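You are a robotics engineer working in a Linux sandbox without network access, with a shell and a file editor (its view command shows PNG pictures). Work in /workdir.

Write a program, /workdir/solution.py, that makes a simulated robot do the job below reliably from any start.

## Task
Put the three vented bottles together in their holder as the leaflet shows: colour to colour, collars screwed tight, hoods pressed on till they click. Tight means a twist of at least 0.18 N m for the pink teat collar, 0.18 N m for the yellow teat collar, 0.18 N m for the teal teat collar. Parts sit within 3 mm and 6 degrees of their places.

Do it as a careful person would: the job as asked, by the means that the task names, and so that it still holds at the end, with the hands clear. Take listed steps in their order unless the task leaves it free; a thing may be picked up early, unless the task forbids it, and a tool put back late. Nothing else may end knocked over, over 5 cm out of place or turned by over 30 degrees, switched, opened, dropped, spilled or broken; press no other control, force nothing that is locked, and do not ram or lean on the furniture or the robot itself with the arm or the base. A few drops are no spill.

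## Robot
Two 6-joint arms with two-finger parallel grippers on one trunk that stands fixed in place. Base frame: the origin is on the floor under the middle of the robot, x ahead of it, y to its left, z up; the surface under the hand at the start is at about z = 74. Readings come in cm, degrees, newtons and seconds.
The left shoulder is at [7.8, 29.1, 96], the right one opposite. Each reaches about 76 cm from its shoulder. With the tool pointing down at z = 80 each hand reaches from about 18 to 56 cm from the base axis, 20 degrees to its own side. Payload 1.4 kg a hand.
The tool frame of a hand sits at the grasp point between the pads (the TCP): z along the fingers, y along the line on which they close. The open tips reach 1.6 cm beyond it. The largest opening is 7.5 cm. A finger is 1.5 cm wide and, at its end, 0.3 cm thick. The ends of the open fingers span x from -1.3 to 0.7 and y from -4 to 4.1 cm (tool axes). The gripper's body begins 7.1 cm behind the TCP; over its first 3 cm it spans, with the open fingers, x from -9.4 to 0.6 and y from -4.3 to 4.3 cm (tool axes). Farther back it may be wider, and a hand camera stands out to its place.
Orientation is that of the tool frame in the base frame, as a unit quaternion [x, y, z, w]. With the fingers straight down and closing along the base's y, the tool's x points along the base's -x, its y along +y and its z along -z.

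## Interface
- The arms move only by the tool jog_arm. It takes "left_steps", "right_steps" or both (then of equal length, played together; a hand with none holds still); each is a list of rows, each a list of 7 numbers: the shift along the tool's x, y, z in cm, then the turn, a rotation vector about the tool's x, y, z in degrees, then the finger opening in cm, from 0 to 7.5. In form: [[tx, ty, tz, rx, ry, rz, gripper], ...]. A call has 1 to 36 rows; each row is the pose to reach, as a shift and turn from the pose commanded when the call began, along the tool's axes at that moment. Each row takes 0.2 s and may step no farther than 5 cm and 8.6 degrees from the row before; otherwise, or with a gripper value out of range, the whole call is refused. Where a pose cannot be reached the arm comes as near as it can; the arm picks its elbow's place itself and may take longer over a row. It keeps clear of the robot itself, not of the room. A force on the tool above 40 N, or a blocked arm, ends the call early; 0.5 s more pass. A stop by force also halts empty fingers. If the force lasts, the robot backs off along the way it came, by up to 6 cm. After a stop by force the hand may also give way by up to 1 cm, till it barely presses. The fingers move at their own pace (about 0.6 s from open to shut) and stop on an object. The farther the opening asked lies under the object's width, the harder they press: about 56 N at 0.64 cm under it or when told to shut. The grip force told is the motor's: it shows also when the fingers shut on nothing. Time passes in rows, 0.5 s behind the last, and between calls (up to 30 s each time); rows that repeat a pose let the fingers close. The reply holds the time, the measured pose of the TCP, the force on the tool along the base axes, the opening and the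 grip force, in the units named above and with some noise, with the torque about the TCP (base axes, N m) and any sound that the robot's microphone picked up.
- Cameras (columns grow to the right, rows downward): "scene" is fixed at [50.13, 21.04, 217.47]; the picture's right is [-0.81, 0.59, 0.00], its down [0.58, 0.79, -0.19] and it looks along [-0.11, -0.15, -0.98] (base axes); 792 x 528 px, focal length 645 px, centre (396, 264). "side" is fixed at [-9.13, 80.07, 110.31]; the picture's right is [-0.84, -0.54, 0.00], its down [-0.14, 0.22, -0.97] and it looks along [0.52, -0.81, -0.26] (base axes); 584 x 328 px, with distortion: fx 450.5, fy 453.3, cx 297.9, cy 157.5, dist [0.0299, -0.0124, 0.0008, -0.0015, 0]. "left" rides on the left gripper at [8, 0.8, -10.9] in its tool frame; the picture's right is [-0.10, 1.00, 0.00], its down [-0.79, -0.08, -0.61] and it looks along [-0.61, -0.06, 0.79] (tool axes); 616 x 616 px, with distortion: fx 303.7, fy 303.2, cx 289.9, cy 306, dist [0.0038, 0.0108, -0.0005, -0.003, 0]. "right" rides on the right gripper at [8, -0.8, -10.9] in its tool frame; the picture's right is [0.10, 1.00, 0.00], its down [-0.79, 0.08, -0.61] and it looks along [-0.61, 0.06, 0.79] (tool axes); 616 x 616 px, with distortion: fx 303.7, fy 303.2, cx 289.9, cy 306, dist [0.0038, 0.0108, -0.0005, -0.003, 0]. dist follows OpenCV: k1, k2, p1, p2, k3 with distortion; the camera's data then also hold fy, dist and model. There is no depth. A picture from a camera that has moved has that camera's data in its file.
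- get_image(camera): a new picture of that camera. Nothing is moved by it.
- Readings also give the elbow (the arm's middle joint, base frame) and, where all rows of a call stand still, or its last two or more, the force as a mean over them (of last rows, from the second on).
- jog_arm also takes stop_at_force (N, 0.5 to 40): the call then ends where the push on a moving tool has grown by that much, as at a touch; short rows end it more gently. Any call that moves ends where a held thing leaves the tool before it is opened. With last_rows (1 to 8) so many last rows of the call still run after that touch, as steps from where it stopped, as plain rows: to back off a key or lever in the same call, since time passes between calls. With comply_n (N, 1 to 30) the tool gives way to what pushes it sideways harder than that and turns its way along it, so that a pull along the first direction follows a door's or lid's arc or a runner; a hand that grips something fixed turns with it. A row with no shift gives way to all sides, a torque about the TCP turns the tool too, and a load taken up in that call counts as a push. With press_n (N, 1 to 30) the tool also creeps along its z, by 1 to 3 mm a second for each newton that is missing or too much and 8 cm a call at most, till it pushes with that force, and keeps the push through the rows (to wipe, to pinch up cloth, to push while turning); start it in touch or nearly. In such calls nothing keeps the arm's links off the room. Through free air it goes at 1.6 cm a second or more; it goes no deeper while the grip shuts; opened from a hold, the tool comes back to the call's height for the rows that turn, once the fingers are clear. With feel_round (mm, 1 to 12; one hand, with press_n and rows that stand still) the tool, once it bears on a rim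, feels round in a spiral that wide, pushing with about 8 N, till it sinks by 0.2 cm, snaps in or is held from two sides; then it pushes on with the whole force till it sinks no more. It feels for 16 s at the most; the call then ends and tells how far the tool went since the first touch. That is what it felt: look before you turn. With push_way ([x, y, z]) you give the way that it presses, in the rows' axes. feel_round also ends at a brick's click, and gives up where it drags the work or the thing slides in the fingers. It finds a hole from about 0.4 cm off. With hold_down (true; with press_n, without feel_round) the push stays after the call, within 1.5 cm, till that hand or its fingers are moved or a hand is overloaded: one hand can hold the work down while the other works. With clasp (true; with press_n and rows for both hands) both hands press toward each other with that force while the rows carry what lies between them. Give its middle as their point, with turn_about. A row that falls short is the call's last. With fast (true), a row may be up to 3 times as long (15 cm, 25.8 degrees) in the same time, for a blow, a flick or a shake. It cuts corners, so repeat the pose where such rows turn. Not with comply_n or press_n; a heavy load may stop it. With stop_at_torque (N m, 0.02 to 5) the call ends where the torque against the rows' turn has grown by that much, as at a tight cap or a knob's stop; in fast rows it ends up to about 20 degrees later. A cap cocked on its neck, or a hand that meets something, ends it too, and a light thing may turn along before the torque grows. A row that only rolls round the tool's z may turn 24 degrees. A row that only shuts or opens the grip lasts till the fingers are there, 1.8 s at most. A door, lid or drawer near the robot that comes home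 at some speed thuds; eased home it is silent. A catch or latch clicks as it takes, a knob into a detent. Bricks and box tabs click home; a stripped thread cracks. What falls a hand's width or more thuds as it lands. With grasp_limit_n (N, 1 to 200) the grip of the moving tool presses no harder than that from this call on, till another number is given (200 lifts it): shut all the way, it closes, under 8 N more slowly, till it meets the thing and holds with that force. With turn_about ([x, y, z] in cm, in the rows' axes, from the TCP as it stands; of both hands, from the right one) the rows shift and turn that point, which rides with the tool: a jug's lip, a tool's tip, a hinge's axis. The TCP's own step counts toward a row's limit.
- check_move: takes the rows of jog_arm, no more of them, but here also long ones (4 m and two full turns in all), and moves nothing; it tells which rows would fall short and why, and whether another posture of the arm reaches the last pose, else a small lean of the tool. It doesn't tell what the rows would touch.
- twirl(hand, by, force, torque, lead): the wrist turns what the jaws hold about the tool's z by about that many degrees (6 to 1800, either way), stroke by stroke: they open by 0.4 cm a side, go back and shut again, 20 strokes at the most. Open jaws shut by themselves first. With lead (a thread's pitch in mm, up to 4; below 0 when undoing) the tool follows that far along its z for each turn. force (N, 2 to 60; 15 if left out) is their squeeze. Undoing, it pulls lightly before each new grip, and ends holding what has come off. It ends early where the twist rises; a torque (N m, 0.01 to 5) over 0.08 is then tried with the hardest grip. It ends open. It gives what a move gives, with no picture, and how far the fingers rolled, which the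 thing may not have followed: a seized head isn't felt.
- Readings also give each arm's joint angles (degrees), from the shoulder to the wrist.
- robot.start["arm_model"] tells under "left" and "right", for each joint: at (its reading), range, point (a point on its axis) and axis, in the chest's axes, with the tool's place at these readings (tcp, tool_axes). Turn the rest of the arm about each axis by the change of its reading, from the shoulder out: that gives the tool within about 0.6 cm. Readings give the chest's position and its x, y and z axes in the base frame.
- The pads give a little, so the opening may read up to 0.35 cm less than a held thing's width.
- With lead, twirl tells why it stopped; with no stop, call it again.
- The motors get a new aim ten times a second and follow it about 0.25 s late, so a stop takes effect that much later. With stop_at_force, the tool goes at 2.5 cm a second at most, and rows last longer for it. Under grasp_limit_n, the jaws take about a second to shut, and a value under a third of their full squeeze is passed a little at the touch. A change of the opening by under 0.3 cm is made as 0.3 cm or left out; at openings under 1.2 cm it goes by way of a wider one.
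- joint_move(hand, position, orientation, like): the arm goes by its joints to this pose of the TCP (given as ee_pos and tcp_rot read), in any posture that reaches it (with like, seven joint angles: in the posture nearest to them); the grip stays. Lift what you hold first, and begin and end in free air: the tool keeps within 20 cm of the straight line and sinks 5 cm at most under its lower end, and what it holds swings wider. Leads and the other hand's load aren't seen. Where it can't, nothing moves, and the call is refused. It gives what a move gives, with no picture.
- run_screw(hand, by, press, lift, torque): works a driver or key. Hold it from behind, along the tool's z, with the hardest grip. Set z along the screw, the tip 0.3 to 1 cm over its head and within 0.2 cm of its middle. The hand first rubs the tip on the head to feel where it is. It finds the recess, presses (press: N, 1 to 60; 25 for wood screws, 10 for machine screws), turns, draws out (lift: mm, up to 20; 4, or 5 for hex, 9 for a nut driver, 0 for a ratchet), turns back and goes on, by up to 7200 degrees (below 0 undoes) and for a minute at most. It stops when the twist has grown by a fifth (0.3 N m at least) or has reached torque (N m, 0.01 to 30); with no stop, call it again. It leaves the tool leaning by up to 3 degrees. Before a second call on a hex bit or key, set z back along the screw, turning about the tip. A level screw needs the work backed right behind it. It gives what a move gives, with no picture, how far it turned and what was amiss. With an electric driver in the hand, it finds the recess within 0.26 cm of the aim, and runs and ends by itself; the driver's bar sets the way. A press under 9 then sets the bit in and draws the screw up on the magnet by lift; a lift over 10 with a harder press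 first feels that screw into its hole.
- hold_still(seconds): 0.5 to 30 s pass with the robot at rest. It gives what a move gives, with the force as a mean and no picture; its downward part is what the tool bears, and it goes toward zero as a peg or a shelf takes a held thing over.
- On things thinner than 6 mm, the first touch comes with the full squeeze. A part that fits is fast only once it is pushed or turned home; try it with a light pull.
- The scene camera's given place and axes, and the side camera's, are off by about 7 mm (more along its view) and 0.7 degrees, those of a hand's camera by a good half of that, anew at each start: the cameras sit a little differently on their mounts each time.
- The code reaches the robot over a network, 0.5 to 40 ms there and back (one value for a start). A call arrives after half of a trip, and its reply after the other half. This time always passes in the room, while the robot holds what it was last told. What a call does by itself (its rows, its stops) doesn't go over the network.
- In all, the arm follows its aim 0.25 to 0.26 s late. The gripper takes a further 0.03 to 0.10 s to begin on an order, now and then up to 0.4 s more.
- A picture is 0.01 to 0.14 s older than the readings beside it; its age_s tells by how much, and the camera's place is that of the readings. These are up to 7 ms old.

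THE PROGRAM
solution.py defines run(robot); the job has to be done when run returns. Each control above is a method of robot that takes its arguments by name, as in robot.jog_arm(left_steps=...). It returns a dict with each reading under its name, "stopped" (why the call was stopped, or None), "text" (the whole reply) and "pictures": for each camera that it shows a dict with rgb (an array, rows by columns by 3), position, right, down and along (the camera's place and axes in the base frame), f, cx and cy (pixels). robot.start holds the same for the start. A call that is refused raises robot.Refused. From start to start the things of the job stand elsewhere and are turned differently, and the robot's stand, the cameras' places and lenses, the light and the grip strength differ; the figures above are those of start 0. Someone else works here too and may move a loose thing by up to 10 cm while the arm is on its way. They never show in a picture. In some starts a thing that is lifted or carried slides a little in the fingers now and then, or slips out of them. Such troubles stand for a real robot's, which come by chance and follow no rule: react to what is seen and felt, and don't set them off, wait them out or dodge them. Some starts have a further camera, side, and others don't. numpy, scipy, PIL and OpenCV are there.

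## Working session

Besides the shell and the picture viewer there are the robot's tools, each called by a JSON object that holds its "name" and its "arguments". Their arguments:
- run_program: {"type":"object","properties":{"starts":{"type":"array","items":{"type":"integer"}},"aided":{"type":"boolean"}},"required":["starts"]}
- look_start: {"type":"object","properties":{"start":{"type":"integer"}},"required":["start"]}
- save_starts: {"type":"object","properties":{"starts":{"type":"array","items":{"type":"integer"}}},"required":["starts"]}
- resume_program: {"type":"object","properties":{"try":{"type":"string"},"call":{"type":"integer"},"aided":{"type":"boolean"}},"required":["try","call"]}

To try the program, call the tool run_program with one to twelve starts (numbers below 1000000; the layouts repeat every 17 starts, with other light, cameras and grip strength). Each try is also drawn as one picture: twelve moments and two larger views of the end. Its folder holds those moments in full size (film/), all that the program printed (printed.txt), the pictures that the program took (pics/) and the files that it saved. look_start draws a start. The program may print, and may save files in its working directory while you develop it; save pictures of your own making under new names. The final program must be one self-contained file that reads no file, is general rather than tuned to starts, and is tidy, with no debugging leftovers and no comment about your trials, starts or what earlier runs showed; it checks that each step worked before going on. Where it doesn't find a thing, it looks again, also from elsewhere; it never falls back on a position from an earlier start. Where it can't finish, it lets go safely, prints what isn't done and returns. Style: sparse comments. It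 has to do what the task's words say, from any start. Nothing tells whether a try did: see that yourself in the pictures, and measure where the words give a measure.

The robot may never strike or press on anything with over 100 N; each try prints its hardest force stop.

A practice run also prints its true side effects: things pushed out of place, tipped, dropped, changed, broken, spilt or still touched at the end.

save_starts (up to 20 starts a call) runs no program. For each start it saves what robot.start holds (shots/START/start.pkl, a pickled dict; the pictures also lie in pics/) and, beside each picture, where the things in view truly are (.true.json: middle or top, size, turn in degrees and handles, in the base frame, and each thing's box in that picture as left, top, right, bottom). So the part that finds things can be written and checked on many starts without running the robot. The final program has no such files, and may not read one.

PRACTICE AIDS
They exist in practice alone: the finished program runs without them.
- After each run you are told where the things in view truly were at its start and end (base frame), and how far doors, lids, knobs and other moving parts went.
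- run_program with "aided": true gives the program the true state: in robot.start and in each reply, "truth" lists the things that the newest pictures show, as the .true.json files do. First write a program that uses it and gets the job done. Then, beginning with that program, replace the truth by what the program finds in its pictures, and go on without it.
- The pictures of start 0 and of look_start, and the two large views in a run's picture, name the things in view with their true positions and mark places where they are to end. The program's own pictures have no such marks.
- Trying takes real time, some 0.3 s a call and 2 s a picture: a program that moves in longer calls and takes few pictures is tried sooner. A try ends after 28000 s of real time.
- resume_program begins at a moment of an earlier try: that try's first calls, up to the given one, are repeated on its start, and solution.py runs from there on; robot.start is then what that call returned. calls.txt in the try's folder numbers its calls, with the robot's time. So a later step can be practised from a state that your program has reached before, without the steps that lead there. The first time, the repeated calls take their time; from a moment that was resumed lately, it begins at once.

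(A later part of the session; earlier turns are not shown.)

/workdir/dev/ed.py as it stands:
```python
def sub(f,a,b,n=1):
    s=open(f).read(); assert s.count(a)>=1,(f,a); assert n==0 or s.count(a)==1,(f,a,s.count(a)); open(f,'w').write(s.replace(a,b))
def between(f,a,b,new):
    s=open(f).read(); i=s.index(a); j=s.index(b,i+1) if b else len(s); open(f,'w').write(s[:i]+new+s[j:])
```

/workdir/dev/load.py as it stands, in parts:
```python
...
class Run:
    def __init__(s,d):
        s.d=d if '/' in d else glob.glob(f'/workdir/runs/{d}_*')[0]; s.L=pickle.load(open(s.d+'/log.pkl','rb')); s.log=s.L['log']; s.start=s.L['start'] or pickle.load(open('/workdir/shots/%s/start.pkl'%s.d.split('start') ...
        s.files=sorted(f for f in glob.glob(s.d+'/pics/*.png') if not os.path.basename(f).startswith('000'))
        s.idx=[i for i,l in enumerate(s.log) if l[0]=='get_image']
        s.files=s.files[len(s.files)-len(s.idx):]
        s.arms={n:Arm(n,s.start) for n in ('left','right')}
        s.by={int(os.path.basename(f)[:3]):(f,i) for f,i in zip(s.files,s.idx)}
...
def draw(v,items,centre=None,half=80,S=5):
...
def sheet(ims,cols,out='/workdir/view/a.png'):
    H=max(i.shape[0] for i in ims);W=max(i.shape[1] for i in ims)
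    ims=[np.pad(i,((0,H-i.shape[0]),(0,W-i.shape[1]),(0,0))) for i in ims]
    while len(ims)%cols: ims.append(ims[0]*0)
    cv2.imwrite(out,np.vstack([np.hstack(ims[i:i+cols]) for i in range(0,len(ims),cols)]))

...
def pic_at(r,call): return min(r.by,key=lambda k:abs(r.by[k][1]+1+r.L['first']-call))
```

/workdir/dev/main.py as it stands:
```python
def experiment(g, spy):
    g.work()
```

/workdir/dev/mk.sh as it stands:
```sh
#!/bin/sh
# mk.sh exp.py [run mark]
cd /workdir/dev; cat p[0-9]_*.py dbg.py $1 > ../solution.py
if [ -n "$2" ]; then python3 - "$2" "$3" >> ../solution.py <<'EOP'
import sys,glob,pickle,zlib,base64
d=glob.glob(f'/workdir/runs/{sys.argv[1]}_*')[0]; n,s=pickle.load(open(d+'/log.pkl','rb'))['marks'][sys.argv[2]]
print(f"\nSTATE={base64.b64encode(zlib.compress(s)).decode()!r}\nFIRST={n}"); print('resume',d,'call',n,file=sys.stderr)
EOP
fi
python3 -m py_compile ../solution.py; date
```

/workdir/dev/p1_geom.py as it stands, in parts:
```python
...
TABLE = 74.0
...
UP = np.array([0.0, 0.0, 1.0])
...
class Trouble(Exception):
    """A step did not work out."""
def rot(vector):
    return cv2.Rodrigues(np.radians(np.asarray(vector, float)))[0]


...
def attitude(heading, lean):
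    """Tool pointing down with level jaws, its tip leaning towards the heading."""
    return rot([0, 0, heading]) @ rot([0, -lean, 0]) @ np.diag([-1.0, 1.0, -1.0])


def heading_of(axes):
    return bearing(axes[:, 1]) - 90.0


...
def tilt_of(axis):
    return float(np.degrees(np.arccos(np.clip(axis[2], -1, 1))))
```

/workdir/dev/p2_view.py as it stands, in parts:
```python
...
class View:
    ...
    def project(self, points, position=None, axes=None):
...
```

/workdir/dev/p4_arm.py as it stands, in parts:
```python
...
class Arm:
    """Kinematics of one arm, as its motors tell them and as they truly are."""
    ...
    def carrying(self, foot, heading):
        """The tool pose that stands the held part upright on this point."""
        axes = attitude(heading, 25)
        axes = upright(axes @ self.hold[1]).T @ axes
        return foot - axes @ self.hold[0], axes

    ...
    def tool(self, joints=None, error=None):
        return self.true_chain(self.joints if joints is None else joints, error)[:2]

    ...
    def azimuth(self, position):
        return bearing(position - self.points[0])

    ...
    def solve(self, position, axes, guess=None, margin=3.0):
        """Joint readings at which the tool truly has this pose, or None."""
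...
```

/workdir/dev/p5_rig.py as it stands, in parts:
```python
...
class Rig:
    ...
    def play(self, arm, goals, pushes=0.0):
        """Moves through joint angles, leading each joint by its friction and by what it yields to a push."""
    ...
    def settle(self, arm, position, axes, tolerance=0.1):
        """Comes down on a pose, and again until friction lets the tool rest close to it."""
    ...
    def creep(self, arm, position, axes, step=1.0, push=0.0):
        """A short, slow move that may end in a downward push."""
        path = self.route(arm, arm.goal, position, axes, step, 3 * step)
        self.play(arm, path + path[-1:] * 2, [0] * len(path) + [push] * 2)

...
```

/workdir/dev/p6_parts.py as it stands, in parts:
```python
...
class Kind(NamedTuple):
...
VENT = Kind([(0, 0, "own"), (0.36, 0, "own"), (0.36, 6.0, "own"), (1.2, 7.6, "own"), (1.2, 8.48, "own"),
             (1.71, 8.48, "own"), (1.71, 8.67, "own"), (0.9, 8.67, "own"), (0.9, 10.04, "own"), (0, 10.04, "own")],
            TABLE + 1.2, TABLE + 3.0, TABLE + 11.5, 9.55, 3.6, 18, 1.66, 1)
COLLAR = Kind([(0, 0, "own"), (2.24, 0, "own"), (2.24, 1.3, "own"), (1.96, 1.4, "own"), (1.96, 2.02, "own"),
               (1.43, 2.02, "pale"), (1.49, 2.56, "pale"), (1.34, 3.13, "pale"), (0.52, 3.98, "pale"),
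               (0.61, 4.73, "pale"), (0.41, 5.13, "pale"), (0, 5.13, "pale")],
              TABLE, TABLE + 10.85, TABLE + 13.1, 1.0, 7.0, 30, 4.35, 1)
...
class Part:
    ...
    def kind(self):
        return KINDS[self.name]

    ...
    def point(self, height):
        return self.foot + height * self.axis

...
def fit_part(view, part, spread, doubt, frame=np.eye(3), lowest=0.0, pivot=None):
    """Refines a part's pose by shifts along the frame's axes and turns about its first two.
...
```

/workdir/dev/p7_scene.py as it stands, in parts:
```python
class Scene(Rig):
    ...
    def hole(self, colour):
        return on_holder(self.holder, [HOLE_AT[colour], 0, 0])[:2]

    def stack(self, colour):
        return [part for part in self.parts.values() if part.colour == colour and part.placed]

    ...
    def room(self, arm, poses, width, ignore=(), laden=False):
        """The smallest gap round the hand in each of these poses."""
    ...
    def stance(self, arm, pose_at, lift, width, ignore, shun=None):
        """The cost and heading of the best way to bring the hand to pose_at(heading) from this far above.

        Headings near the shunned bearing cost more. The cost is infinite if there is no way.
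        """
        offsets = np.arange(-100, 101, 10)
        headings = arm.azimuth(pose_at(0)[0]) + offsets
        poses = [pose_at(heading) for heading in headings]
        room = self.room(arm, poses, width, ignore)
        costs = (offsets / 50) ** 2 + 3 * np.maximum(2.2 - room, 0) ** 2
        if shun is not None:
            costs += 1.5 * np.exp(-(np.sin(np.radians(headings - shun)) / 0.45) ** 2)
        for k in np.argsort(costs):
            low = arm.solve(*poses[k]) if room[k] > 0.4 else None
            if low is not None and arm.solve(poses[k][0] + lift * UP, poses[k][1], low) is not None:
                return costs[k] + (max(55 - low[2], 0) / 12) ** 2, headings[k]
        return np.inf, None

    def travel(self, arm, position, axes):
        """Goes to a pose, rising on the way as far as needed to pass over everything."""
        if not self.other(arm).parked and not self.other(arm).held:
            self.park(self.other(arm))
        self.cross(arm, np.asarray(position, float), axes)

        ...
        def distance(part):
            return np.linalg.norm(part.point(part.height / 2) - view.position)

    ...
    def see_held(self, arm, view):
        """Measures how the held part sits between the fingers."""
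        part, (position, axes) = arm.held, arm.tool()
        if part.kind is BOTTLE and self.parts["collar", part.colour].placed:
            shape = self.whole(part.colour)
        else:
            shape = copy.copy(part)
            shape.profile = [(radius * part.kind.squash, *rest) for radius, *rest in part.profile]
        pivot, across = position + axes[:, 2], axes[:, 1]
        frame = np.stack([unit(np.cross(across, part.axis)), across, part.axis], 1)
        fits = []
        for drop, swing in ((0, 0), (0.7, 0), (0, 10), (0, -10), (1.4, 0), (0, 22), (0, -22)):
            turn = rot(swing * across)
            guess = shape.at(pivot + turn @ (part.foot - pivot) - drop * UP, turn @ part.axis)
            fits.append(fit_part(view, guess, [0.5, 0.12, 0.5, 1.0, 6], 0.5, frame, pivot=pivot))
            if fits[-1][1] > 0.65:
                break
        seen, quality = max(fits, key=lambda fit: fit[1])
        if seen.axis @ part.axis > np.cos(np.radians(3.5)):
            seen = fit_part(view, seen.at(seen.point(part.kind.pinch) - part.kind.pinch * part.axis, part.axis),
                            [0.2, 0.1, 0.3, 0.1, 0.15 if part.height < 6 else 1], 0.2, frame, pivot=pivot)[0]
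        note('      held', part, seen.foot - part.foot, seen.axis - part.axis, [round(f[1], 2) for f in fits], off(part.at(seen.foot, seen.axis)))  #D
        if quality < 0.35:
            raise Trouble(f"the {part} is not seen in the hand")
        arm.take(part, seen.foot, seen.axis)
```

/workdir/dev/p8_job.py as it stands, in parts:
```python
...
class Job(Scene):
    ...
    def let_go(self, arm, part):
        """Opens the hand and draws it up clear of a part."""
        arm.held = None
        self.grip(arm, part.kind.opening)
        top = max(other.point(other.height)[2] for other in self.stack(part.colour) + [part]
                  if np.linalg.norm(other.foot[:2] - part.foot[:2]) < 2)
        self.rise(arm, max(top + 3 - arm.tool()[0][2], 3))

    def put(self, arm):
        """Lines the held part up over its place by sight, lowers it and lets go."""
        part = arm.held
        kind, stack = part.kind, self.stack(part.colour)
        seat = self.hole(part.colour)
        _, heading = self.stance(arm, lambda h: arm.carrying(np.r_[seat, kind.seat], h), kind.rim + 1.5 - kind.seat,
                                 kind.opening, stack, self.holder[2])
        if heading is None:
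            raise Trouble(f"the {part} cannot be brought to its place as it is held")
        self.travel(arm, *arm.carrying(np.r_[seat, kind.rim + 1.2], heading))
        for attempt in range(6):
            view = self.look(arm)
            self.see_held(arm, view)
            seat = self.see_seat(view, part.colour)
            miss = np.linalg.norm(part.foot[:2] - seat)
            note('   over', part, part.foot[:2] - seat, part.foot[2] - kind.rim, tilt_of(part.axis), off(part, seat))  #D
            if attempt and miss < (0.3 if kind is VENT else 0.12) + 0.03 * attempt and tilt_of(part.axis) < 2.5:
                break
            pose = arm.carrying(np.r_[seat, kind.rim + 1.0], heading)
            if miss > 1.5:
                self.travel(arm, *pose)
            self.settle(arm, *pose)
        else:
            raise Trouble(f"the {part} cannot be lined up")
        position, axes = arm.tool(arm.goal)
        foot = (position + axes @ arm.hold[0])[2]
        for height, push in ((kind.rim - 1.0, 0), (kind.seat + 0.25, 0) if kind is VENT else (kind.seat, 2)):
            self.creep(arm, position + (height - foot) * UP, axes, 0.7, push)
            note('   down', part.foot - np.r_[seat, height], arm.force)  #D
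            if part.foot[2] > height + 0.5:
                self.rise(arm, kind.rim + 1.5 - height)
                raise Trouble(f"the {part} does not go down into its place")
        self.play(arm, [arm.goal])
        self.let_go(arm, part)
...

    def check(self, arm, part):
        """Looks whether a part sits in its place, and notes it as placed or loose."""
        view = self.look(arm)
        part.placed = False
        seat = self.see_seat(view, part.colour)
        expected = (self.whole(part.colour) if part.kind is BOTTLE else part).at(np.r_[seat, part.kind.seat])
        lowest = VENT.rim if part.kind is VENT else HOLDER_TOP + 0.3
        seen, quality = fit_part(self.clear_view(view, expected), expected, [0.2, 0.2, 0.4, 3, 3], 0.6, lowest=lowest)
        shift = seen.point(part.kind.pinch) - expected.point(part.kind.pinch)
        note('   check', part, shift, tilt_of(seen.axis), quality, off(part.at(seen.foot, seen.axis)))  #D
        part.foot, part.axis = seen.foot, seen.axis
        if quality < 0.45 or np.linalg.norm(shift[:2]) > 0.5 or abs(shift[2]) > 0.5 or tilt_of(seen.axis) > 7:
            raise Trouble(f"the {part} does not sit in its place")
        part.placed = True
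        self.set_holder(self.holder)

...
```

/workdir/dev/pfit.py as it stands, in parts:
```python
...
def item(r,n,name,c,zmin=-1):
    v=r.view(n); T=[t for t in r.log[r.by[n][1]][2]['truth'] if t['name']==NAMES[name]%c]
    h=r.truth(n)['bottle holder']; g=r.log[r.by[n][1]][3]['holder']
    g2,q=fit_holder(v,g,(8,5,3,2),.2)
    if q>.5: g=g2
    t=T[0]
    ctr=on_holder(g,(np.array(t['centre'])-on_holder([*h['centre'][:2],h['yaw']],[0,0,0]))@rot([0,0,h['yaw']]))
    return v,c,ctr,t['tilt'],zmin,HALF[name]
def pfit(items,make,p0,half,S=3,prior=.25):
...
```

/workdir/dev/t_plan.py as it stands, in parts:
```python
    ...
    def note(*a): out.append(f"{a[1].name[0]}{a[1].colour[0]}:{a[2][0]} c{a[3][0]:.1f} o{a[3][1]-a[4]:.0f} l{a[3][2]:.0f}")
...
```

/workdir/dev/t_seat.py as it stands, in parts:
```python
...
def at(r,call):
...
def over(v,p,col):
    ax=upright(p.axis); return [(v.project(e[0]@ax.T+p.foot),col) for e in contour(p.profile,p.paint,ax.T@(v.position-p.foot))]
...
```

View /workdir/runs/019_start3/film.png

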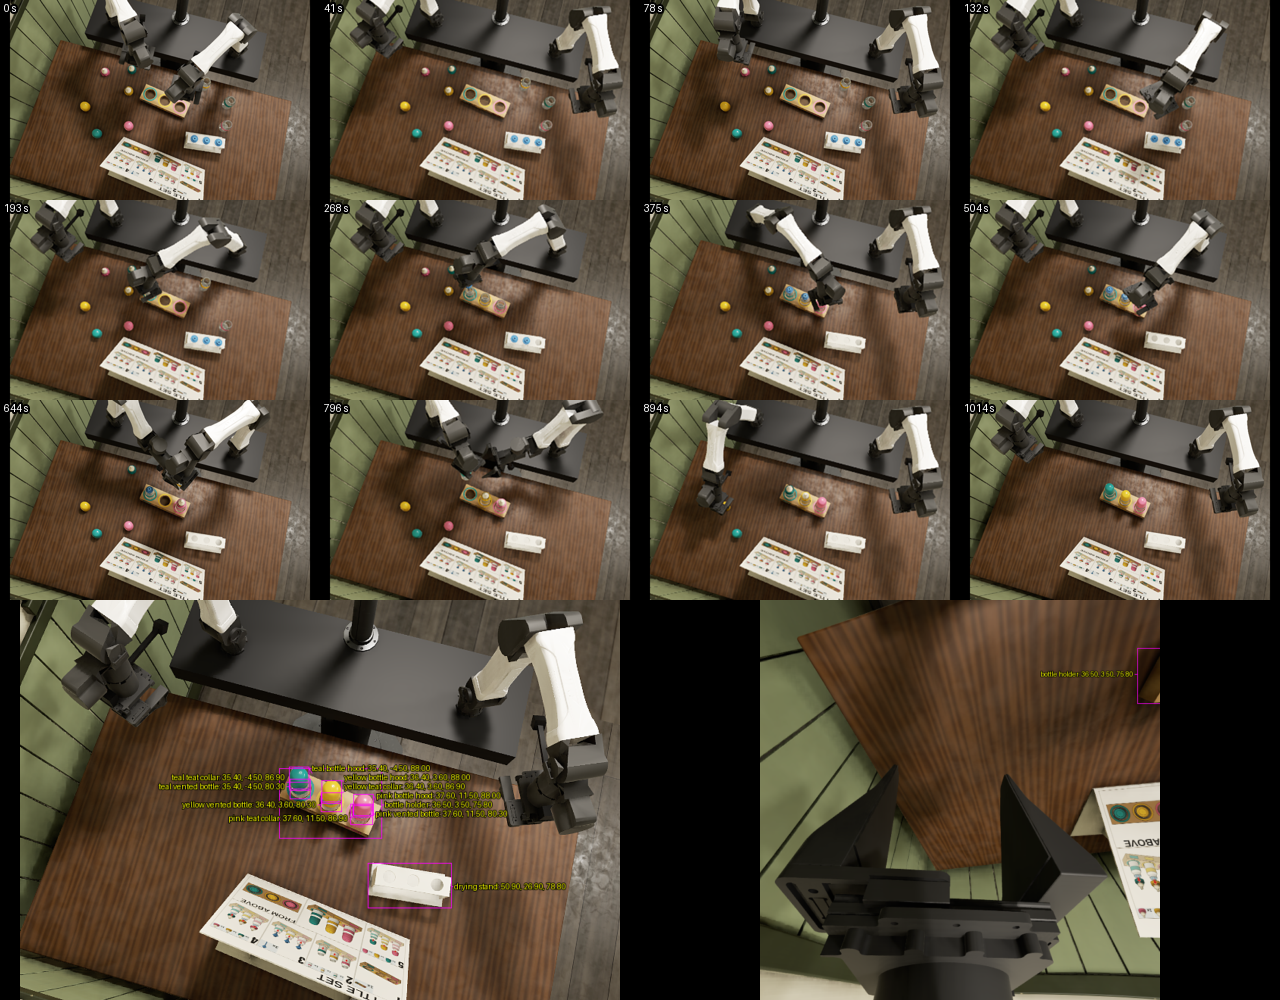

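```bash
cd /workdir/dev && sed -i "s#s.d=d if '/' in d else glob.glob(f'/workdir/runs/{d}_\*')\[0\]#s.d=d if '/' in d else glob.glob(f'/workdir/runs/{d}*')[0]#" load.py && sed -i "s#runs/{sys.argv\[1\]}_\*#runs/{sys.argv[1]}*#" mk.sh && cat > t_a.py <<'EOF'
exec(open('/workdir/dev/t_seat.py').read())
ims=[]
for run,call in (('019_start1',160),('019_start2',162),('019_start3',348),('019_start3',477),('019_start3',442),('019_start4',60)):
    r=Run(run); g,arm,v=at(r,call); p=copy.copy(arm.held); g.see_held(arm,v)
    ims.append(draw(v,over(v,p,(0,255,0))+over(v,arm.held,(0,0,255)),v.project(p.point(2.5)),110,2))
sheet(ims,3)
arm=Arm('right',r.start); print(arm.limits.T)
for z in (76,82,86,90,93,97):
    row=[]
    for lean in range(10,61,5):
        ok=[d for d in np.arange(40,76,.5) if arm.solve(np.r_[arm.points[0][:2]+[d,0],z],attitude(0,lean),margin=.5) is not None]
        j=arm.solve(np.r_[arm.points[0][:2]+[ok[-1],0],z],attitude(0,lean),margin=.5)
        row.append(f'{lean}:{ok[-1]:.1f}({j[2]:.0f},{j[3]:.0f})')
    print(z,*row)
EOF
python3 t_a.py; grep "plan" ../runs/019_start[124]/printed.txt | tail -20
```

```text
      held pink collar [ 0.18  0.2  -0.15] [-0.07 -0.07 -0.  ] [np.float64(0.51), np.float64(0.55), np.float64(0.58), np.float64(0.66)] ERR [-0.02  0.25  0.01] tilt 1
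      held pink collar [ 0.17  0.26 -0.11] [-0.07 -0.11 -0.01] [np.float64(0.54), np.float64(0.5), np.float64(0.54), np.float64(0.69)] ERR [-0.01  0.19  0.1 ] tilt 1
      held teal collar [ 0.  0. -0.] [ 0. -0. -0.] [np.float64(0.59), np.float64(0.48), np.float64(0.76)] ERR [ 0.13  0.06 -0.2 ] tilt 1
      held teal hood [ 0.06  0.08 -0.25] [-0. -0. -0.] [np.float64(0.62), np.float64(0.59), np.float64(0.6), np.float64(0.58), np.float64(0.24), np.float64(0.59), np.float64(0.58)] ERR [ 0.    0.18 -0.25] tilt 0
      held yellow hood [ 0.03  0.04 -0.16] [-0. -0. -0.] [np.float64(0.64), np.float64(0.58), np.float64(0.62), np.float64(0.64), np.float64(0.15), np.float64(0.6), np.float64(0.63)] ERR [-0.14  0.12 -0.17] tilt 0
      held teal bottle [ 0.13 -0.04 -0.51] [-0.03  0.01 -0.  ] [np.float64(0.91)] ERR [-0.01 -0.04  0.26] tilt 1
[[-148.  -88.    2.  -88.    2. -118.]
 [ 173.  118.  175.   88.  178.  118.]]
76 10:53.0(25,65) 15:55.0(28,59) 20:57.0(30,52) 25:59.0(32,46) 30:61.0(33,40) 35:63.5(25,38) 40:65.0(32,28) 45:67.0(30,23) 50:68.5(32,15) 55:70.0(33,9) 60:71.5(31,3)
82 10:52.0(28,71) 15:54.0(30,65) 20:56.0(33,58) 25:58.5(28,55) 30:60.5(30,48) 35:62.5(32,41) 40:64.5(32,35) 45:66.5(32,29) 50:68.5(29,24) 55:70.0(32,16) 60:71.5(33,9)
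86 10:51.0(28,75) 15:53.0(30,69) 20:55.0(33,63) 25:57.5(29,59) 30:59.5(32,52) 35:62.0(27,48) 40:64.0(29,41) 45:66.0(30,35) 50:68.0(29,29) 55:69.5(33,20) 60:71.5(28,15)
90 10:49.5(30,79) 15:51.5(32,73) 20:54.0(28,70) 25:56.0(32,62) 30:58.5(28,58) 35:60.5(32,50) 40:63.0(28,46) 45:65.0(30,39) 50:67.0(31,32) 55:69.0(30,26) 60:71.0(26,21)
93 10:48.5(26,85) 15:50.5(28,78) 20:52.5(32,71) 25:55.0(29,67) 30:57.5(25,63) 35:59.5(30,55) 40:62.0(27,50) 45:64.0(31,42) 50:66.0(32,35) 55:68.0(33,28) 60:70.0(31,22)
97 10:46.0(32,87) 15:48.5(28,84) 20:50.5(31,77) 25:53.0(29,72) 30:55.5(27,67) 35:58.0(25,62) 40:60.0(31,53) 45:62.5(29,48) 50:64.5(32,40) 55:67.0(28,35) 60:69.0(28,28)
../runs/019_start1/printed.txt:[46]    plan teal bottle left [ 1.07 74.34 25.  ] 23.85 20.37
../runs/019_start1/printed.txt:[66]    plan yellow bottle left [  0.92 -38.15  30.  ] -7.98 24.4
../runs/019_start1/printed.txt:[82]    plan pink bottle left [ 1.48  8.64 20.  ] 8.54 31.38
../runs/019_start1/printed.txt:[100]    plan vent for the teal bottle left [  1.06 -38.01  30.  ] 1.97 42.27
../runs/019_start1/printed.txt:[117]    plan vent for the yellow bottle left [  0.97 -52.33  20.  ] -12.24 44.19
../runs/019_start1/printed.txt:[135]    plan vent for the pink bottle left [ 0.02 -5.37 25.  ] -5.32 42.9
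../runs/019_start1/printed.txt:[151]    plan pink collar right [  0.38 -17.07  30.  ] -16.8 31.21
../runs/019_start2/printed.txt:[48]    plan teal bottle left [ 0.43 32.99 25.  ] 12.77 25.09
../runs/019_start2/printed.txt:[70]    plan yellow bottle left [  0.75 -59.32  25.  ] -28.81 22.93
../runs/019_start2/printed.txt:[86]    plan pink bottle left [ 0.41  6.07 30.  ] 5.98 36.6
../runs/019_start2/printed.txt:[103]    plan vent for the teal bottle left [  1.04 -28.7   30.  ] 11.19 49.54
../runs/019_start2/printed.txt:[120]    plan vent for the yellow bottle left [  1.   -41.03  20.  ] -1.02 51.64
../runs/019_start2/printed.txt:[137]    plan vent for the pink bottle left [ 0.08  4.96 25.  ] 4.92 50.29
../runs/019_start2/printed.txt:[153]    plan pink collar right [  0.27 -10.38  30.  ] -10.21 29.12
../runs/019_start4/printed.txt:[46]    plan teal bottle left [ 0.73 56.08 25.  ] 25.64 24.21
```

View /workdir/view/a.png

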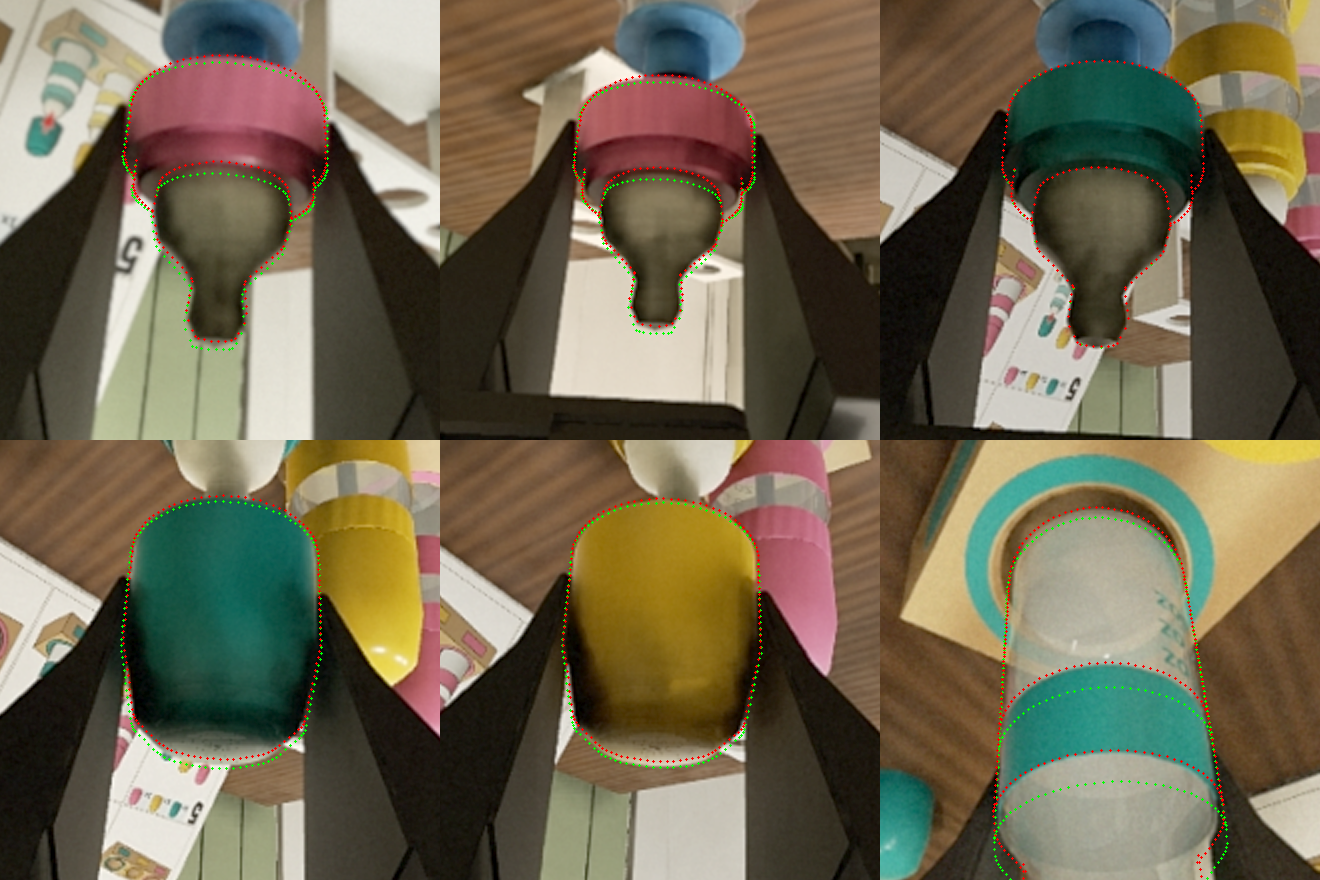

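```bash
cd /workdir/dev && cat > t_pf.py <<'EOF'
exec(open('/workdir/dev/pfit.py').read())
R={k:Run(k) for k in ('019_start1','019_start2','019_start3','018')}
def its(name,L): return [item(R[k],pic_at(R[k],n),name,c,z) for k,n,c,z in L]
a,b,c,d=R
I=its('collar',[(a,160,'pink',-1),(b,162,'pink',-1),(c,202,'pink',-1),(c,271,'yellow',-1),(c,344,'teal',-1),(d,172,'pink',-1),(d,247,'yellow',-1),(c,208+2,'pink',-1)])
ims=pfit(I,lambda p:[(0,0,o),(p[0],0,o),(p[0],p[1],o),(p[2],p[1]+.1,o),(p[2],p[3],o),(p[15],p[3]+.08,o),(p[4],p[3]+.08,w),(p[5],p[6],w),(p[7],p[8],w),(p[16],p[17],w),(p[9],p[10],w),(p[11],p[12],w),(p[13],p[14],w),(0,p[14],w)],[2.24,1.3,1.96,2,1.43,1.49,2.56,1.34,3.13,.52,4.1,.61,4.73,.41,5.15,1.85,.75,3.7],85,2)
I=its('hood',[(c,410,'pink',-1),(c,442,'yellow',-1),(c,477,'teal',-1),(d,422,'pink',-1)])
ims+=pfit(I,lambda p:[(0,0,o),(p[0],0,o),(p[1],p[2],o),(p[3],p[4],o),(p[5],p[6],o),(0,p[6],o)],[2.17,2.12,2.35,1.75,4.06,1.3,4.55],85,2)
I=its('hood',[(c,404,'pink',-1),(c,436,'yellow',-1),(c,471,'teal',-1),(c,418,'pink',-1),(c,452,'yellow',-1),(c,485,'teal',-1),(c,499,'teal',-1),(c,420,'pink',-1)])
I=[(*i[:2],i[2],*i[3:]) for i in I[3:]]
ims+=pfit(I,lambda p:[(0,0,o),(p[0],0,o),(p[1],p[2],o),(p[3],p[4],o),(p[5],p[6],o),(0,p[6],o)],[2.21,2.17,2.35,1.79,4.06,1.3,4.55],85,2)[:4]
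sheet(ims,4)
EOF
time python3 t_pf.py; cat > t_a.py <<'EOF'
exec(open('/workdir/dev/t_seat.py').read())
r=Run('019_start1'); g,arm,v=at(r,160); g.see_held(arm,v); kind=COLLAR; seat=g.hole('pink')
for o in range(-40,41,10):
    p,R=arm.carrying(np.r_[seat,kind.seat],arm.azimuth(np.r_[seat,0])+o)
    print(o,p,tilt_of(-R[:,2]),arm.distance(p),g.room(arm,[(p,R)],7,g.stack('pink')),arm.solve(p,R),arm.solve(p+3.75*UP,R,margin=0))
EOF
python3 t_a.py
```

```text
[2.23 1.35 1.93 1.93 1.44 1.49 2.52 1.34 3.07 0.53 4.22 0.59 4.73 0.35 5.12 1.84 0.86 3.78] med [0.81 0.51 0.21 0.21 0.28 0.19 0.2  0.22]
[[-0.04  0.06  0.04 -0.12 -0.16]
 [-0.05  0.05  0.05 -0.09 -0.07]
 [-0.02  0.09  0.03 -0.01 -0.  ]
 [-0.01  0.03 -0.02 -0.    0.  ]
 [ 0.    0.08  0.02  0.03  0.01]
 [-0.01 -0.03 -0.04  0.02 -0.  ]
 [-0.05 -0.03 -0.06 -0.27  0.01]
 [ 0.07 -0.09  0.03  0.01  0.02]]
[2.15 1.63 2.35 1.64 4.17 1.2  4.45] med [0.17 0.54 0.32 0.36]
[[ 0.01 -0.01  0.02 -0.03 -0.09]
 [-0.15  0.06 -0.05  0.03  0.05]
 [-0.09  0.05 -0.04  0.03  0.02]
 [ 0.02  0.02  0.04  0.01 -0.01]]
[2.24 2.18 2.43 1.8  4.21 1.33 4.61] med [0.28 0.21 0.35 0.19 0.19]
[[-0.03 -0.03 -0.02  0.    0.01]
 [ 0.09 -0.07  0.02  0.    0.01]
 [ 0.05 -0.02  0.01  0.02  0.02]
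 [ 0.01 -0.02 -0.02 -0.02 -0.02]
 [-0.07 -0.13  0.02  0.   -0.  ]]
      held pink collar [ 0.18  0.2  -0.15] [-0.07 -0.07 -0.  ] [np.float64(0.51), np.float64(0.55), np.float64(0.58), np.float64(0.66)] ERR [-0.02  0.25  0.01] tilt 1
-40 [45.12  9.74 86.76] 24.367572286805206 55.75736642433724 [1.45] None None
-30 [45.15  9.6  86.76] 24.367572286809306 55.678228515296766 [1.62] None None
-20 [45.19  9.47 86.76] 24.36757228681267 55.62009162504977 [1.96] [46.18 66.94 26.48 63.69 98.7  18.96] None
-10 [45.26  9.36 86.76] 24.367572286815196 55.584790185260545 [2.22] [45.54 64.26 31.91 59.77 94.47  9.14] None
0 [45.35  9.25 86.76] 24.367572286816802 55.57344089996052 [2.64] [44.87 63.41 33.63 58.46 90.09 -0.6 ] None
10 [45.46  9.16 86.76] 24.367572286817445 55.586403238596816 [3.19] [ 44.19  63.94  32.59  59.3   85.7  -10.34] None
20 [45.58  9.09 86.76] 24.367572286817108 55.6232666588946 [3.83] [ 43.54  66.09  28.27  62.55  81.44 -20.18] None
30 [45.71  9.05 86.76] 24.3675722868158 55.682865196985404 [4.51] None None
40 [45.84  9.02 86.76] 24.367572286813562 55.76331869722354 [4.89] None None
real	0m43.511s
user	0m44.003s
sys	0m0.502s
```

View /workdir/view/a.png

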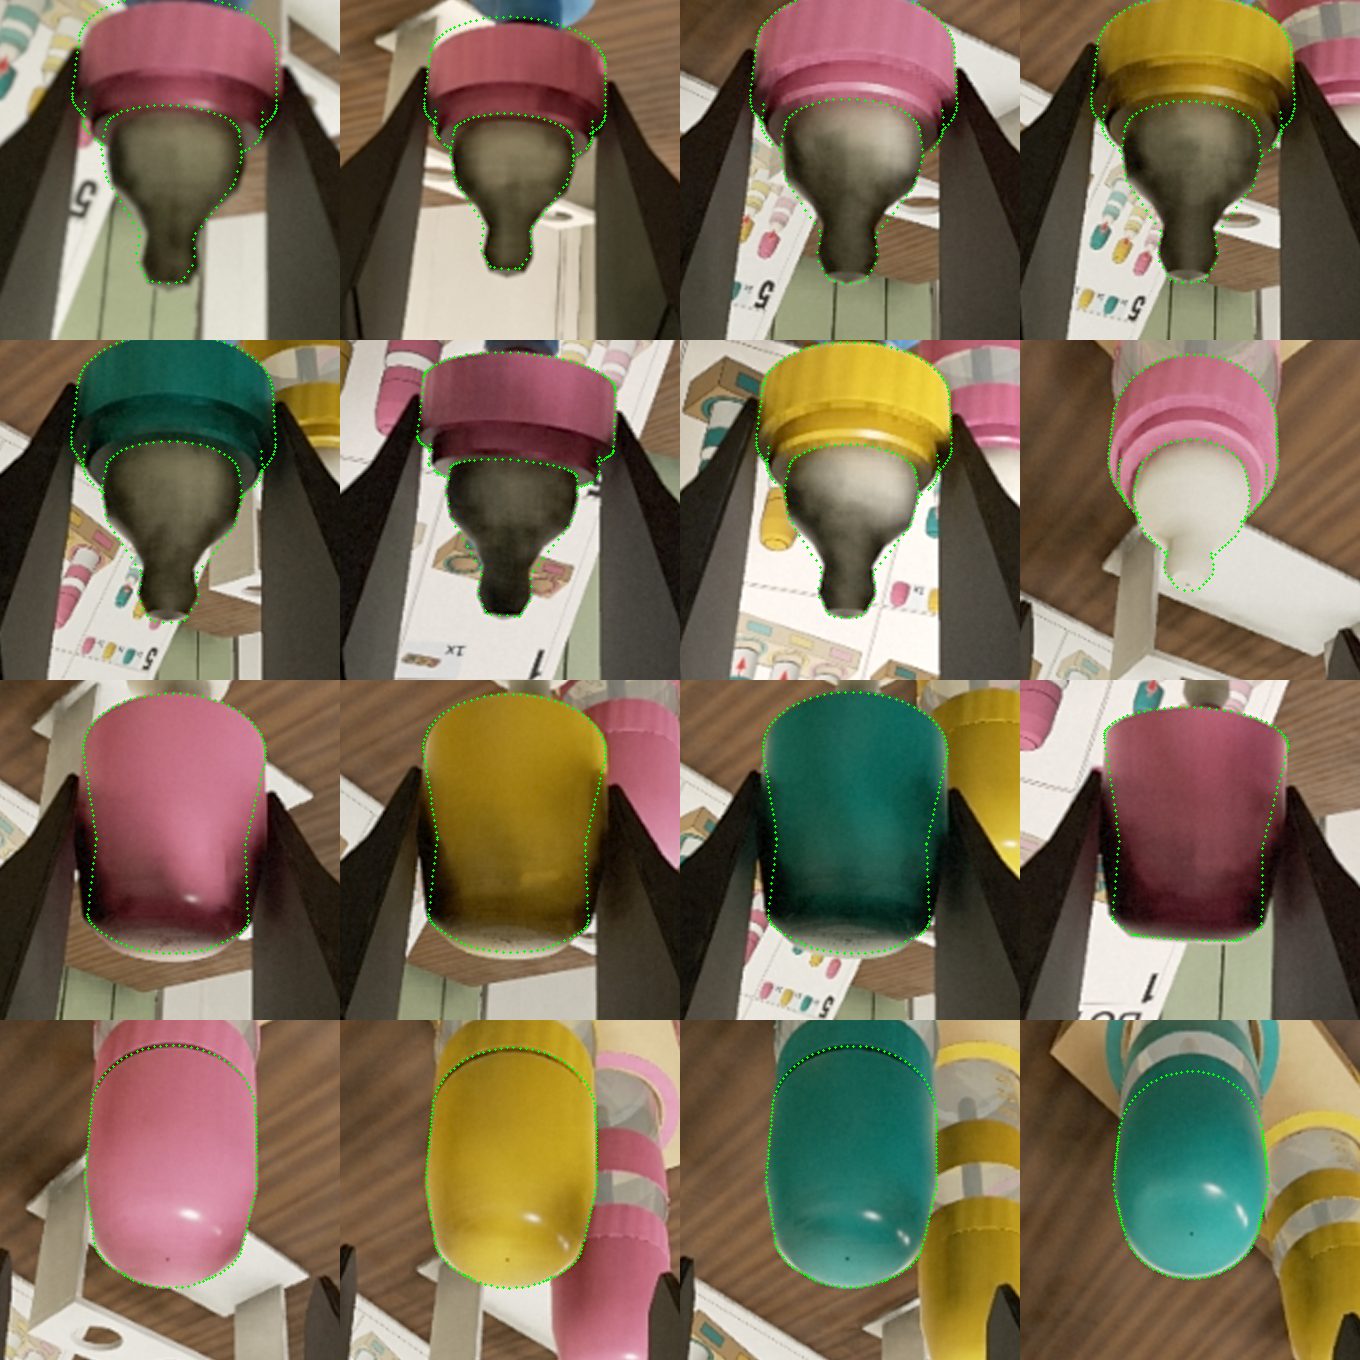

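```bash
cd /workdir/dev && python3 - <<'EOF'
from ed import *
f='p6_parts.py'
between(f,'COLLAR = Kind(','KINDS =','''COLLAR = Kind([(0, 0, "own"), (2.24, 0, "own"), (2.24, 1.35, "own"), (1.93, 1.45, "own"), (1.92, 2.0, "own"),
               (1.44, 2.0, "pale"), (1.49, 2.53, "pale"), (1.34, 3.08, "pale"), (0.86, 3.78, "pale"),
               (0.53, 4.22, "pale"), (0.59, 4.74, "pale"), (0.35, 5.15, "pale"), (0, 5.15, "pale")],
              TABLE, TABLE + 10.85, TABLE + 13.1, 1.0, 7.0, 30, 4.35, 1)
HOOD = Kind([(0, 0, "own"), (2.24, 0, "own"), (2.18, 2.43, "own"), (1.8, 4.2, "own"), (1.33, 4.6, "own"),
             (0, 4.6, "own")],
            TABLE, TABLE + 11.7, TABLE + 15.5, 1.6, 7.0, 25, 4.25, 0.96)
''')
f='p7_scene.py'
between(f,'        fits = []\n','        note(\'      held\'','''        fits, swings = [], 6 if shape.height > 6 else 0.1
        for drop, swing in ((0, 0), (0.7, 0), (1.4, 0), (0, 10), (0, -10), (0, 22), (0, -22)):
            if swing and max(quality for _, quality in fits) > 0.5:
                break
            turn = rot(swing * across)
            guess = shape.at(pivot + turn @ (part.foot - pivot) - drop * UP, turn @ part.axis)
            fits.append(fit_part(view, guess, [0.3, 0.12, 0.5, 0.5, 6 if swing else swings], 0.5, frame, pivot=pivot))
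            if fits[-1][1] > 0.65:
                break
        seen, quality = max(fits, key=lambda fit: fit[1])
''')
between(f,'        for k in np.argsort(costs):\n','    def travel(','''        best = np.inf, None
        for k in np.argsort(costs):
            low = arm.solve(*poses[k]) if room[k] > 0.4 and costs[k] < best[0] else None
            high = None if low is None else arm.solve(poses[k][0] + lift * UP, poses[k][1], low)
            if high is not None:
                best = min(best, (costs[k] + (max(56 - high[2], 0) / 11) ** 2, headings[k]))
        return best

''')
f='p8_job.py'
between(f,'        seat = self.hole(part.colour)\n        _, heading','        for attempt in range(6):','''
        def hover(seat):
            _, heading = self.stance(arm, lambda h: arm.carrying(np.r_[seat, kind.seat], h), kind.rim + 1.3 - kind.seat,
                                     kind.opening, stack, self.holder[2])
            if heading is None:
                raise Trouble(f"the {part} cannot be brought to its place as it is held")
            self.travel(arm, *arm.carrying(np.r_[seat, kind.rim + 1.2], heading))
            return heading

        heading = hover(self.hole(part.colour))
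''')
sub(f,'''            pose = arm.carrying(np.r_[seat, kind.rim + 1.0], heading)
            if miss > 1.5:
                self.travel(arm, *pose)
            self.settle(arm, *pose)
''','''            if miss > 1.5 or arm.solve(*arm.carrying(np.r_[seat, kind.rim + 1.3], heading), margin=1) is None:
                heading = hover(seat)
            self.settle(arm, *arm.carrying(np.r_[seat, kind.rim + 1.0], heading))
''')
EOF
cat > t_a.py <<'EOF'
exec(open('/workdir/dev/t_seat.py').read())
for run,call in (('019_start1',160),('019_start2',162),('019_start3',348),('019_start3',477),('019_start3',442),('019_start3',410),('018',422),('018',167),('019_start4',60)):
    r=Run(run); g,arm,v=at(r,call); g.see_held(arm,v)
EOF
python3 t_a.py; time python3 t_plan.py | cut -c1-330; ./mk.sh main.py
```

```text
      held pink collar [ 0.17  0.22 -0.34] [-0.  0.  0.] [np.float64(0.55), np.float64(0.56), np.float64(0.19)] ERR [ 0.13  0.45 -0.15] tilt 1
      held pink collar [ 0.08  0.15 -0.26] [-0.  0.  0.] [np.float64(0.58), np.float64(0.57), np.float64(0.15)] ERR [ 0.07  0.36 -0.02] tilt 1
      held teal collar [-0.05 -0.02  0.05] [ 0.01 -0.01 -0.  ] [np.float64(0.68)] ERR [ 0.09  0.02 -0.14] tilt 1
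      held teal hood [ 0.06  0.1  -0.27] [ 0. -0. -0.] [np.float64(0.6), np.float64(0.6), np.float64(0.24)] ERR [ 0.01  0.19 -0.22] tilt 0
      held yellow hood [ 0.07  0.1  -0.24] [-0.  0.  0.] [np.float64(0.61), np.float64(0.64), np.float64(0.18)] ERR [-0.1   0.18 -0.19] tilt 0
      held pink hood [ 0.07  0.09 -0.28] [-0.  0. -0.] [np.float64(0.67)] ERR [ 0.1   0.09 -0.11] tilt 1
      held pink hood [ 0.18  0.17 -0.33] [-0.  0.  0.] [np.float64(0.84)] ERR [ 0.29  0.24 -0.12] tilt 0
      held pink collar [-0.02 -0.   -0.2 ] [ 0.   -0.01 -0.  ] [np.float64(0.69)] ERR [ 0.03  0.17 -0.05] tilt 1
      held teal bottle [ 0.14 -0.02 -0.52] [-0.03  0.01 -0.  ] [np.float64(0.92)] ERR [-0.01 -0.04  0.26] tilt 1
0 | 2s | bt:l c1.0 o50 l25 | by:l c1.7 o-40 l30 | bp:l c1.4 o-0 l30 | vt:l c1.0 o40 l30 | vy:l c0.8 o30 l30 | vp:l c0.0 o0 l25 | cp:r c5.2 o70 l35 | cy:r c0.5 o0 l25 | ct:r c0.4 o10 l25 | hp:r c3.0 o30 l35 | hy:r c0.5 o-0 l25 | ht:r c0.4 o0 l25
1 | 2s | bt:l c1.1 o50 l25 | by:l c0.8 o-20 l25 | bp:l c1.4 o0 l20 | vt:l c1.4 o-40 l30 | vy:l c0.7 o-30 l30 | vp:l c0.0 o-0 l25 | cp:r c0.9 o-0 l35 | cy:r c0.3 o-10 l25 | ct:r c1.0 o40 l30 | hp:r c2.5 o0 l35 | hy:r c0.4 o0 l25 | ht:r c0.3 o0 l25
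2 | 2s | bt:l c0.5 o30 l25 | by:l c1.0 o-31 l25 | bp:l c0.4 o0 l30 | vt:l c1.1 o-40 l30 | vy:l c0.8 o-30 l30 | vp:l c0.1 o0 l25 | cp:r c0.9 o-0 l35 | cy:r c0.7 o21 l30 | ct:r c0.7 o0 l25 | hp:r c3.8 o40 l35 | hy:r c1.1 o-0 l30 | ht:r c0.5 o0 l30
3 | 1s | bt:l c0.6 o30 l20 | by:l c1.7 o-51 l25 | bp:l c0.7 o0 l25 | vt:l c1.0 o-40 l30 | vy:l c0.7 o-30 l30 | vp:l c0.0 o-0 l25 | cp:r c0.9 o-40 l25 | cy:r c0.3 o0 l25 | ct:r c0.7 o31 l30 | hp:r c0.5 o0 l25 | hy:r c0.3 o-0 l25 | ht:r c0.2 o0 l25
4 | 2s | bt:l c0.9 o31 l30 | by:l c0.5 o-20 l25 | bp:l c0.4 o-0 l30 | vt:l c2.4 o30 l40 | vy:l c0.9 o30 l30 | vp:l c0.2 o0 l25 | cp:r c0.3 o-20 l25 | cy:r c1.0 o11 l30 | ct:r c1.3 o0 l30 | hp:r c1.9 o0 l35 | hy:r c1.9 o-0 l25 | ht:r c1.0 o0 l30
5 | 2s | bt:l c1.1 o50 l25 | by:l c1.2 o-41 l30 | bp:l c0.8 o0 l30 | vt:l c0.7 o-30 l30 | vy:l c0.6 o-30 l30 | vp:l c0.0 o-0 l25 | cp:r c2.6 o-60 l35 | cy:r c0.3 o0 l25 | ct:r c0.7 o30 l25 | hp:r c3.5 o70 l35 | hy:r c0.5 o0 l25 | ht:r c0.3 o0 l30
6 | 1s | bt:l c1.7 o50 l20 | by:l c1.3 o-50 l25 | bp:l c0.4 o-0 l25 | vt:l c1.7 o50 l25 | vy:l c1.4 o-40 l30 | vp:l c0.2 o0 l25 | cp:r c0.4 o20 l25 | cy:r c2.0 o40 l25 | ct:r c1.0 o0 l30 | hp:r c1.9 o0 l30 | hy:r c1.3 o-0 l25 | ht:r c0.9 o0 l25
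7 | 2s | bt:l c1.7 o60 l25 | by:l c0.5 o-20 l25 | bp:l c0.4 o0 l30 | vt:l c1.3 o-40 l30 | vy:l c1.0 o-30 l30 | vp:l c0.1 o0 l25 | cp:r c0.3 o0 l30 | cy:r c1.0 o31 l25 | ct:r c0.8 o0 l30 | hp:r c3.0 o-20 l35 | hy:r c1.2 o-0 l25 | ht:r c0.6 o0 l30
8 | 1s | bt:l c0.2 o-10 l25 | by:l c0.4 o-0 l25 | bp:l c0.5 o-0 l25 | vt:l c1.2 o40 l30 | vy:l c0.8 o30 l30 | vp:l c0.1 o0 l25 | cp:r c0.4 o-20 l25 | cy:r c0.4 o11 l30 | ct:r c0.6 o10 l30 | hp:r c1.1 o-20 l25 | hy:r c0.5 o0 l25 | ht:r c0.3 o0 l25
9 | 1s | bt:l c0.7 o-30 l25 | by:l c1.0 o-40 l25 | bp:l c0.4 o0 l30 | vt:l c0.8 o30 l30 | vy:l c0.7 o30 l30 | vp:l c0.1 o0 l25 | cp:r c6.2 o-80 l35 | cy:r c0.5 o21 l30 | ct:r c3.2 o61 l30 | hp:r c1.0 o-10 l30 | hy:r c0.5 o10 l25 | ht:r c0.3 o0 l25
10 | 1s | bt:l c0.3 o20 l25 | by:l c0.4 o-0 l25 | bp:l c0.5 o-0 l25 | vt:l c1.2 o40 l30 | vy:l c1.0 o40 l30 | vp:l c0.0 o0 l25 | cp:r c1.7 o60 l25 | cy:r c0.5 o11 l25 | ct:r c0.5 o0 l25 | hp:r c1.2 o-20 l30 | hy:r c0.6 o-0 l25 | ht:r c0.3 o0 l30
11 | 1s | bt:l c0.2 o20 l25 | by:l c0.5 o-0 l30 | bp:l c0.7 o0 l30 | vt:l c1.0 o-40 l30 | vy:l c0.8 o-30 l30 | vp:l c0.0 o-0 l25 | cp:r c0.3 o0 l25 | cy:r c0.5 o21 l25 | ct:r c3.3 o61 l25 | hp:r c0.7 o0 l30 | hy:r c0.4 o-0 l25 | ht:r c0.3 o0 l30
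12 | 2s | bt:l c1.0 o-50 l25 | by:l c1.3 o-30 l25 | bp:l c1.2 o0 l30 | vt:l c1.2 o40 l30 | vy:l c0.9 o30 l30 | vp:l c0.2 o0 l30 | cp:r c2.0 o-50 l35 | cy:r c1.2 o-40 l25 | ct:r c0.3 o0 l25 | hp:r c1.6 o0 l35 | hy:r c0.5 o-0 l25 | ht:r c0.3 o0 l25
13 | 2s | bt:l c1.5 o60 l25 | by:l c0.8 o-0 l30 | bp:l c1.2 o0 l30 | vt:l c1.1 o-20 l30 | vy:l c1.2 o-30 l35 | vp:l c0.8 o-0 l35 | cp:r c2.1 o-50 l35 | cy:r c0.5 o21 l25 | ct:r c1.4 o-50 l30 | hp:r c1.8 o0 l35 | hy:r c0.4 o-0 l25 | ht:r c0.2 o0 l25
14 | 2s | bt:l c0.9 o30 l25 | by:l c0.7 o-0 l30 | bp:l c1.0 o0 l30 | vt:l c0.4 o20 l25 | vy:l c0.4 o20 l30 | vp:l c0.6 o0 l30 | cp:r c2.5 o70 l30 | cy:r c0.5 o-20 l25 | ct:r c1.3 o50 l25 | hp:r c0.8 o0 l30 | hy:r c0.4 o-0 l25 | ht:r c0.3 o0 l25
15 | 1s | bt:l c2.0 o-60 l30 | by:l c0.4 o-0 l25 | bp:l c0.4 o-10 l25 | vt:l c2.2 o40 l35 | vy:l c1.2 o40 l30 | vp:l c0.3 o0 l25 | cp:r c0.1 o-0 l25 | cy:r c2.0 o50 l25 | ct:r c1.1 o0 l30 | hp:r c1.0 o0 l25 | hy:r c1.2 o-0 l25 | ht:r c0.9 o0 l30
16 | 1s | bt:l c0.1 o0 l25 | by:l c0.6 o-10 l25 | bp:l c0.5 o-0 l30 | vt:l c1.1 o40 l30 | vy:l c0.8 o30 l30 | vp:l c0.0 o0 l25 | cp:r c0.1 o-0 l25 | cy:r c0.7 o31 l30 | ct:r c0.4 o0 l30 | hp:r c0.4 o0 l25 | hy:r c0.7 o-30 l25 | ht:r c0.2 o0 l25
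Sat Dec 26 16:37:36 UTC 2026
real	0m27.941s
user	0m27.853s
sys	0m0.280s
```

```bash
cd /workdir/dev && python3 - <<'EOF'
from ed import *
f='p6_parts.py'
sub(f,"1.0, 7.0, 30, 4.35, 1)","1.0, 7.0, 30, 4.35, 0.985)")
f='p8_job.py'
between(f,'        position, axes = arm.tool(arm.goal)\n        foot = ','    def check(','''        self.lower(arm)
        self.let_go(arm, part)
        self.check(arm, part)

    def lower(self, arm):
        """Lowers the held part into its place; where it hangs up, tries again a little to the side."""
        part, kind, (position, axes) = arm.held, arm.held.kind, arm.tool(arm.goal)
        position = position - (position + axes @ arm.hold[0])[2] * UP
        ahead, across = rot([0, 0, heading_of(axes)])[:, :2].T
        stages = [(kind.rim - 1.0, 0), (kind.seat + 0.25, 0) if kind is VENT else (kind.seat, 2)]
        for forward, side in ((0, 0), (0.2, 0), (-0.2, 0), (0.1, 0.2), (0.1, -0.2), (0.4, 0)):
            aim = position + forward * ahead + side * across
            if forward:
                self.settle(arm, aim + (stages[0][0] + 1.5) * UP, axes)
            while stages:
                height, push = stages[0]
                self.creep(arm, aim + height * UP, axes, 0.7, push)
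                note('   down', forward, side, part.foot[2] - height, arm.force)  #D
                if part.foot[2] > height + (0.38 if kind is COLLAR else 0.55):
                    break
                stages.pop(0)
            else:
                return self.play(arm, [arm.goal])
            self.creep(arm, aim + (stages[0][0] + 1.5) * UP, axes)
        self.creep(arm, position + (kind.rim + 1.5) * UP, axes)
        raise Trouble(f"the {part} does not go down into its place")

''')
EOF
./mk.sh main.py
```

```text
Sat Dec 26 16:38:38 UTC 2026
```

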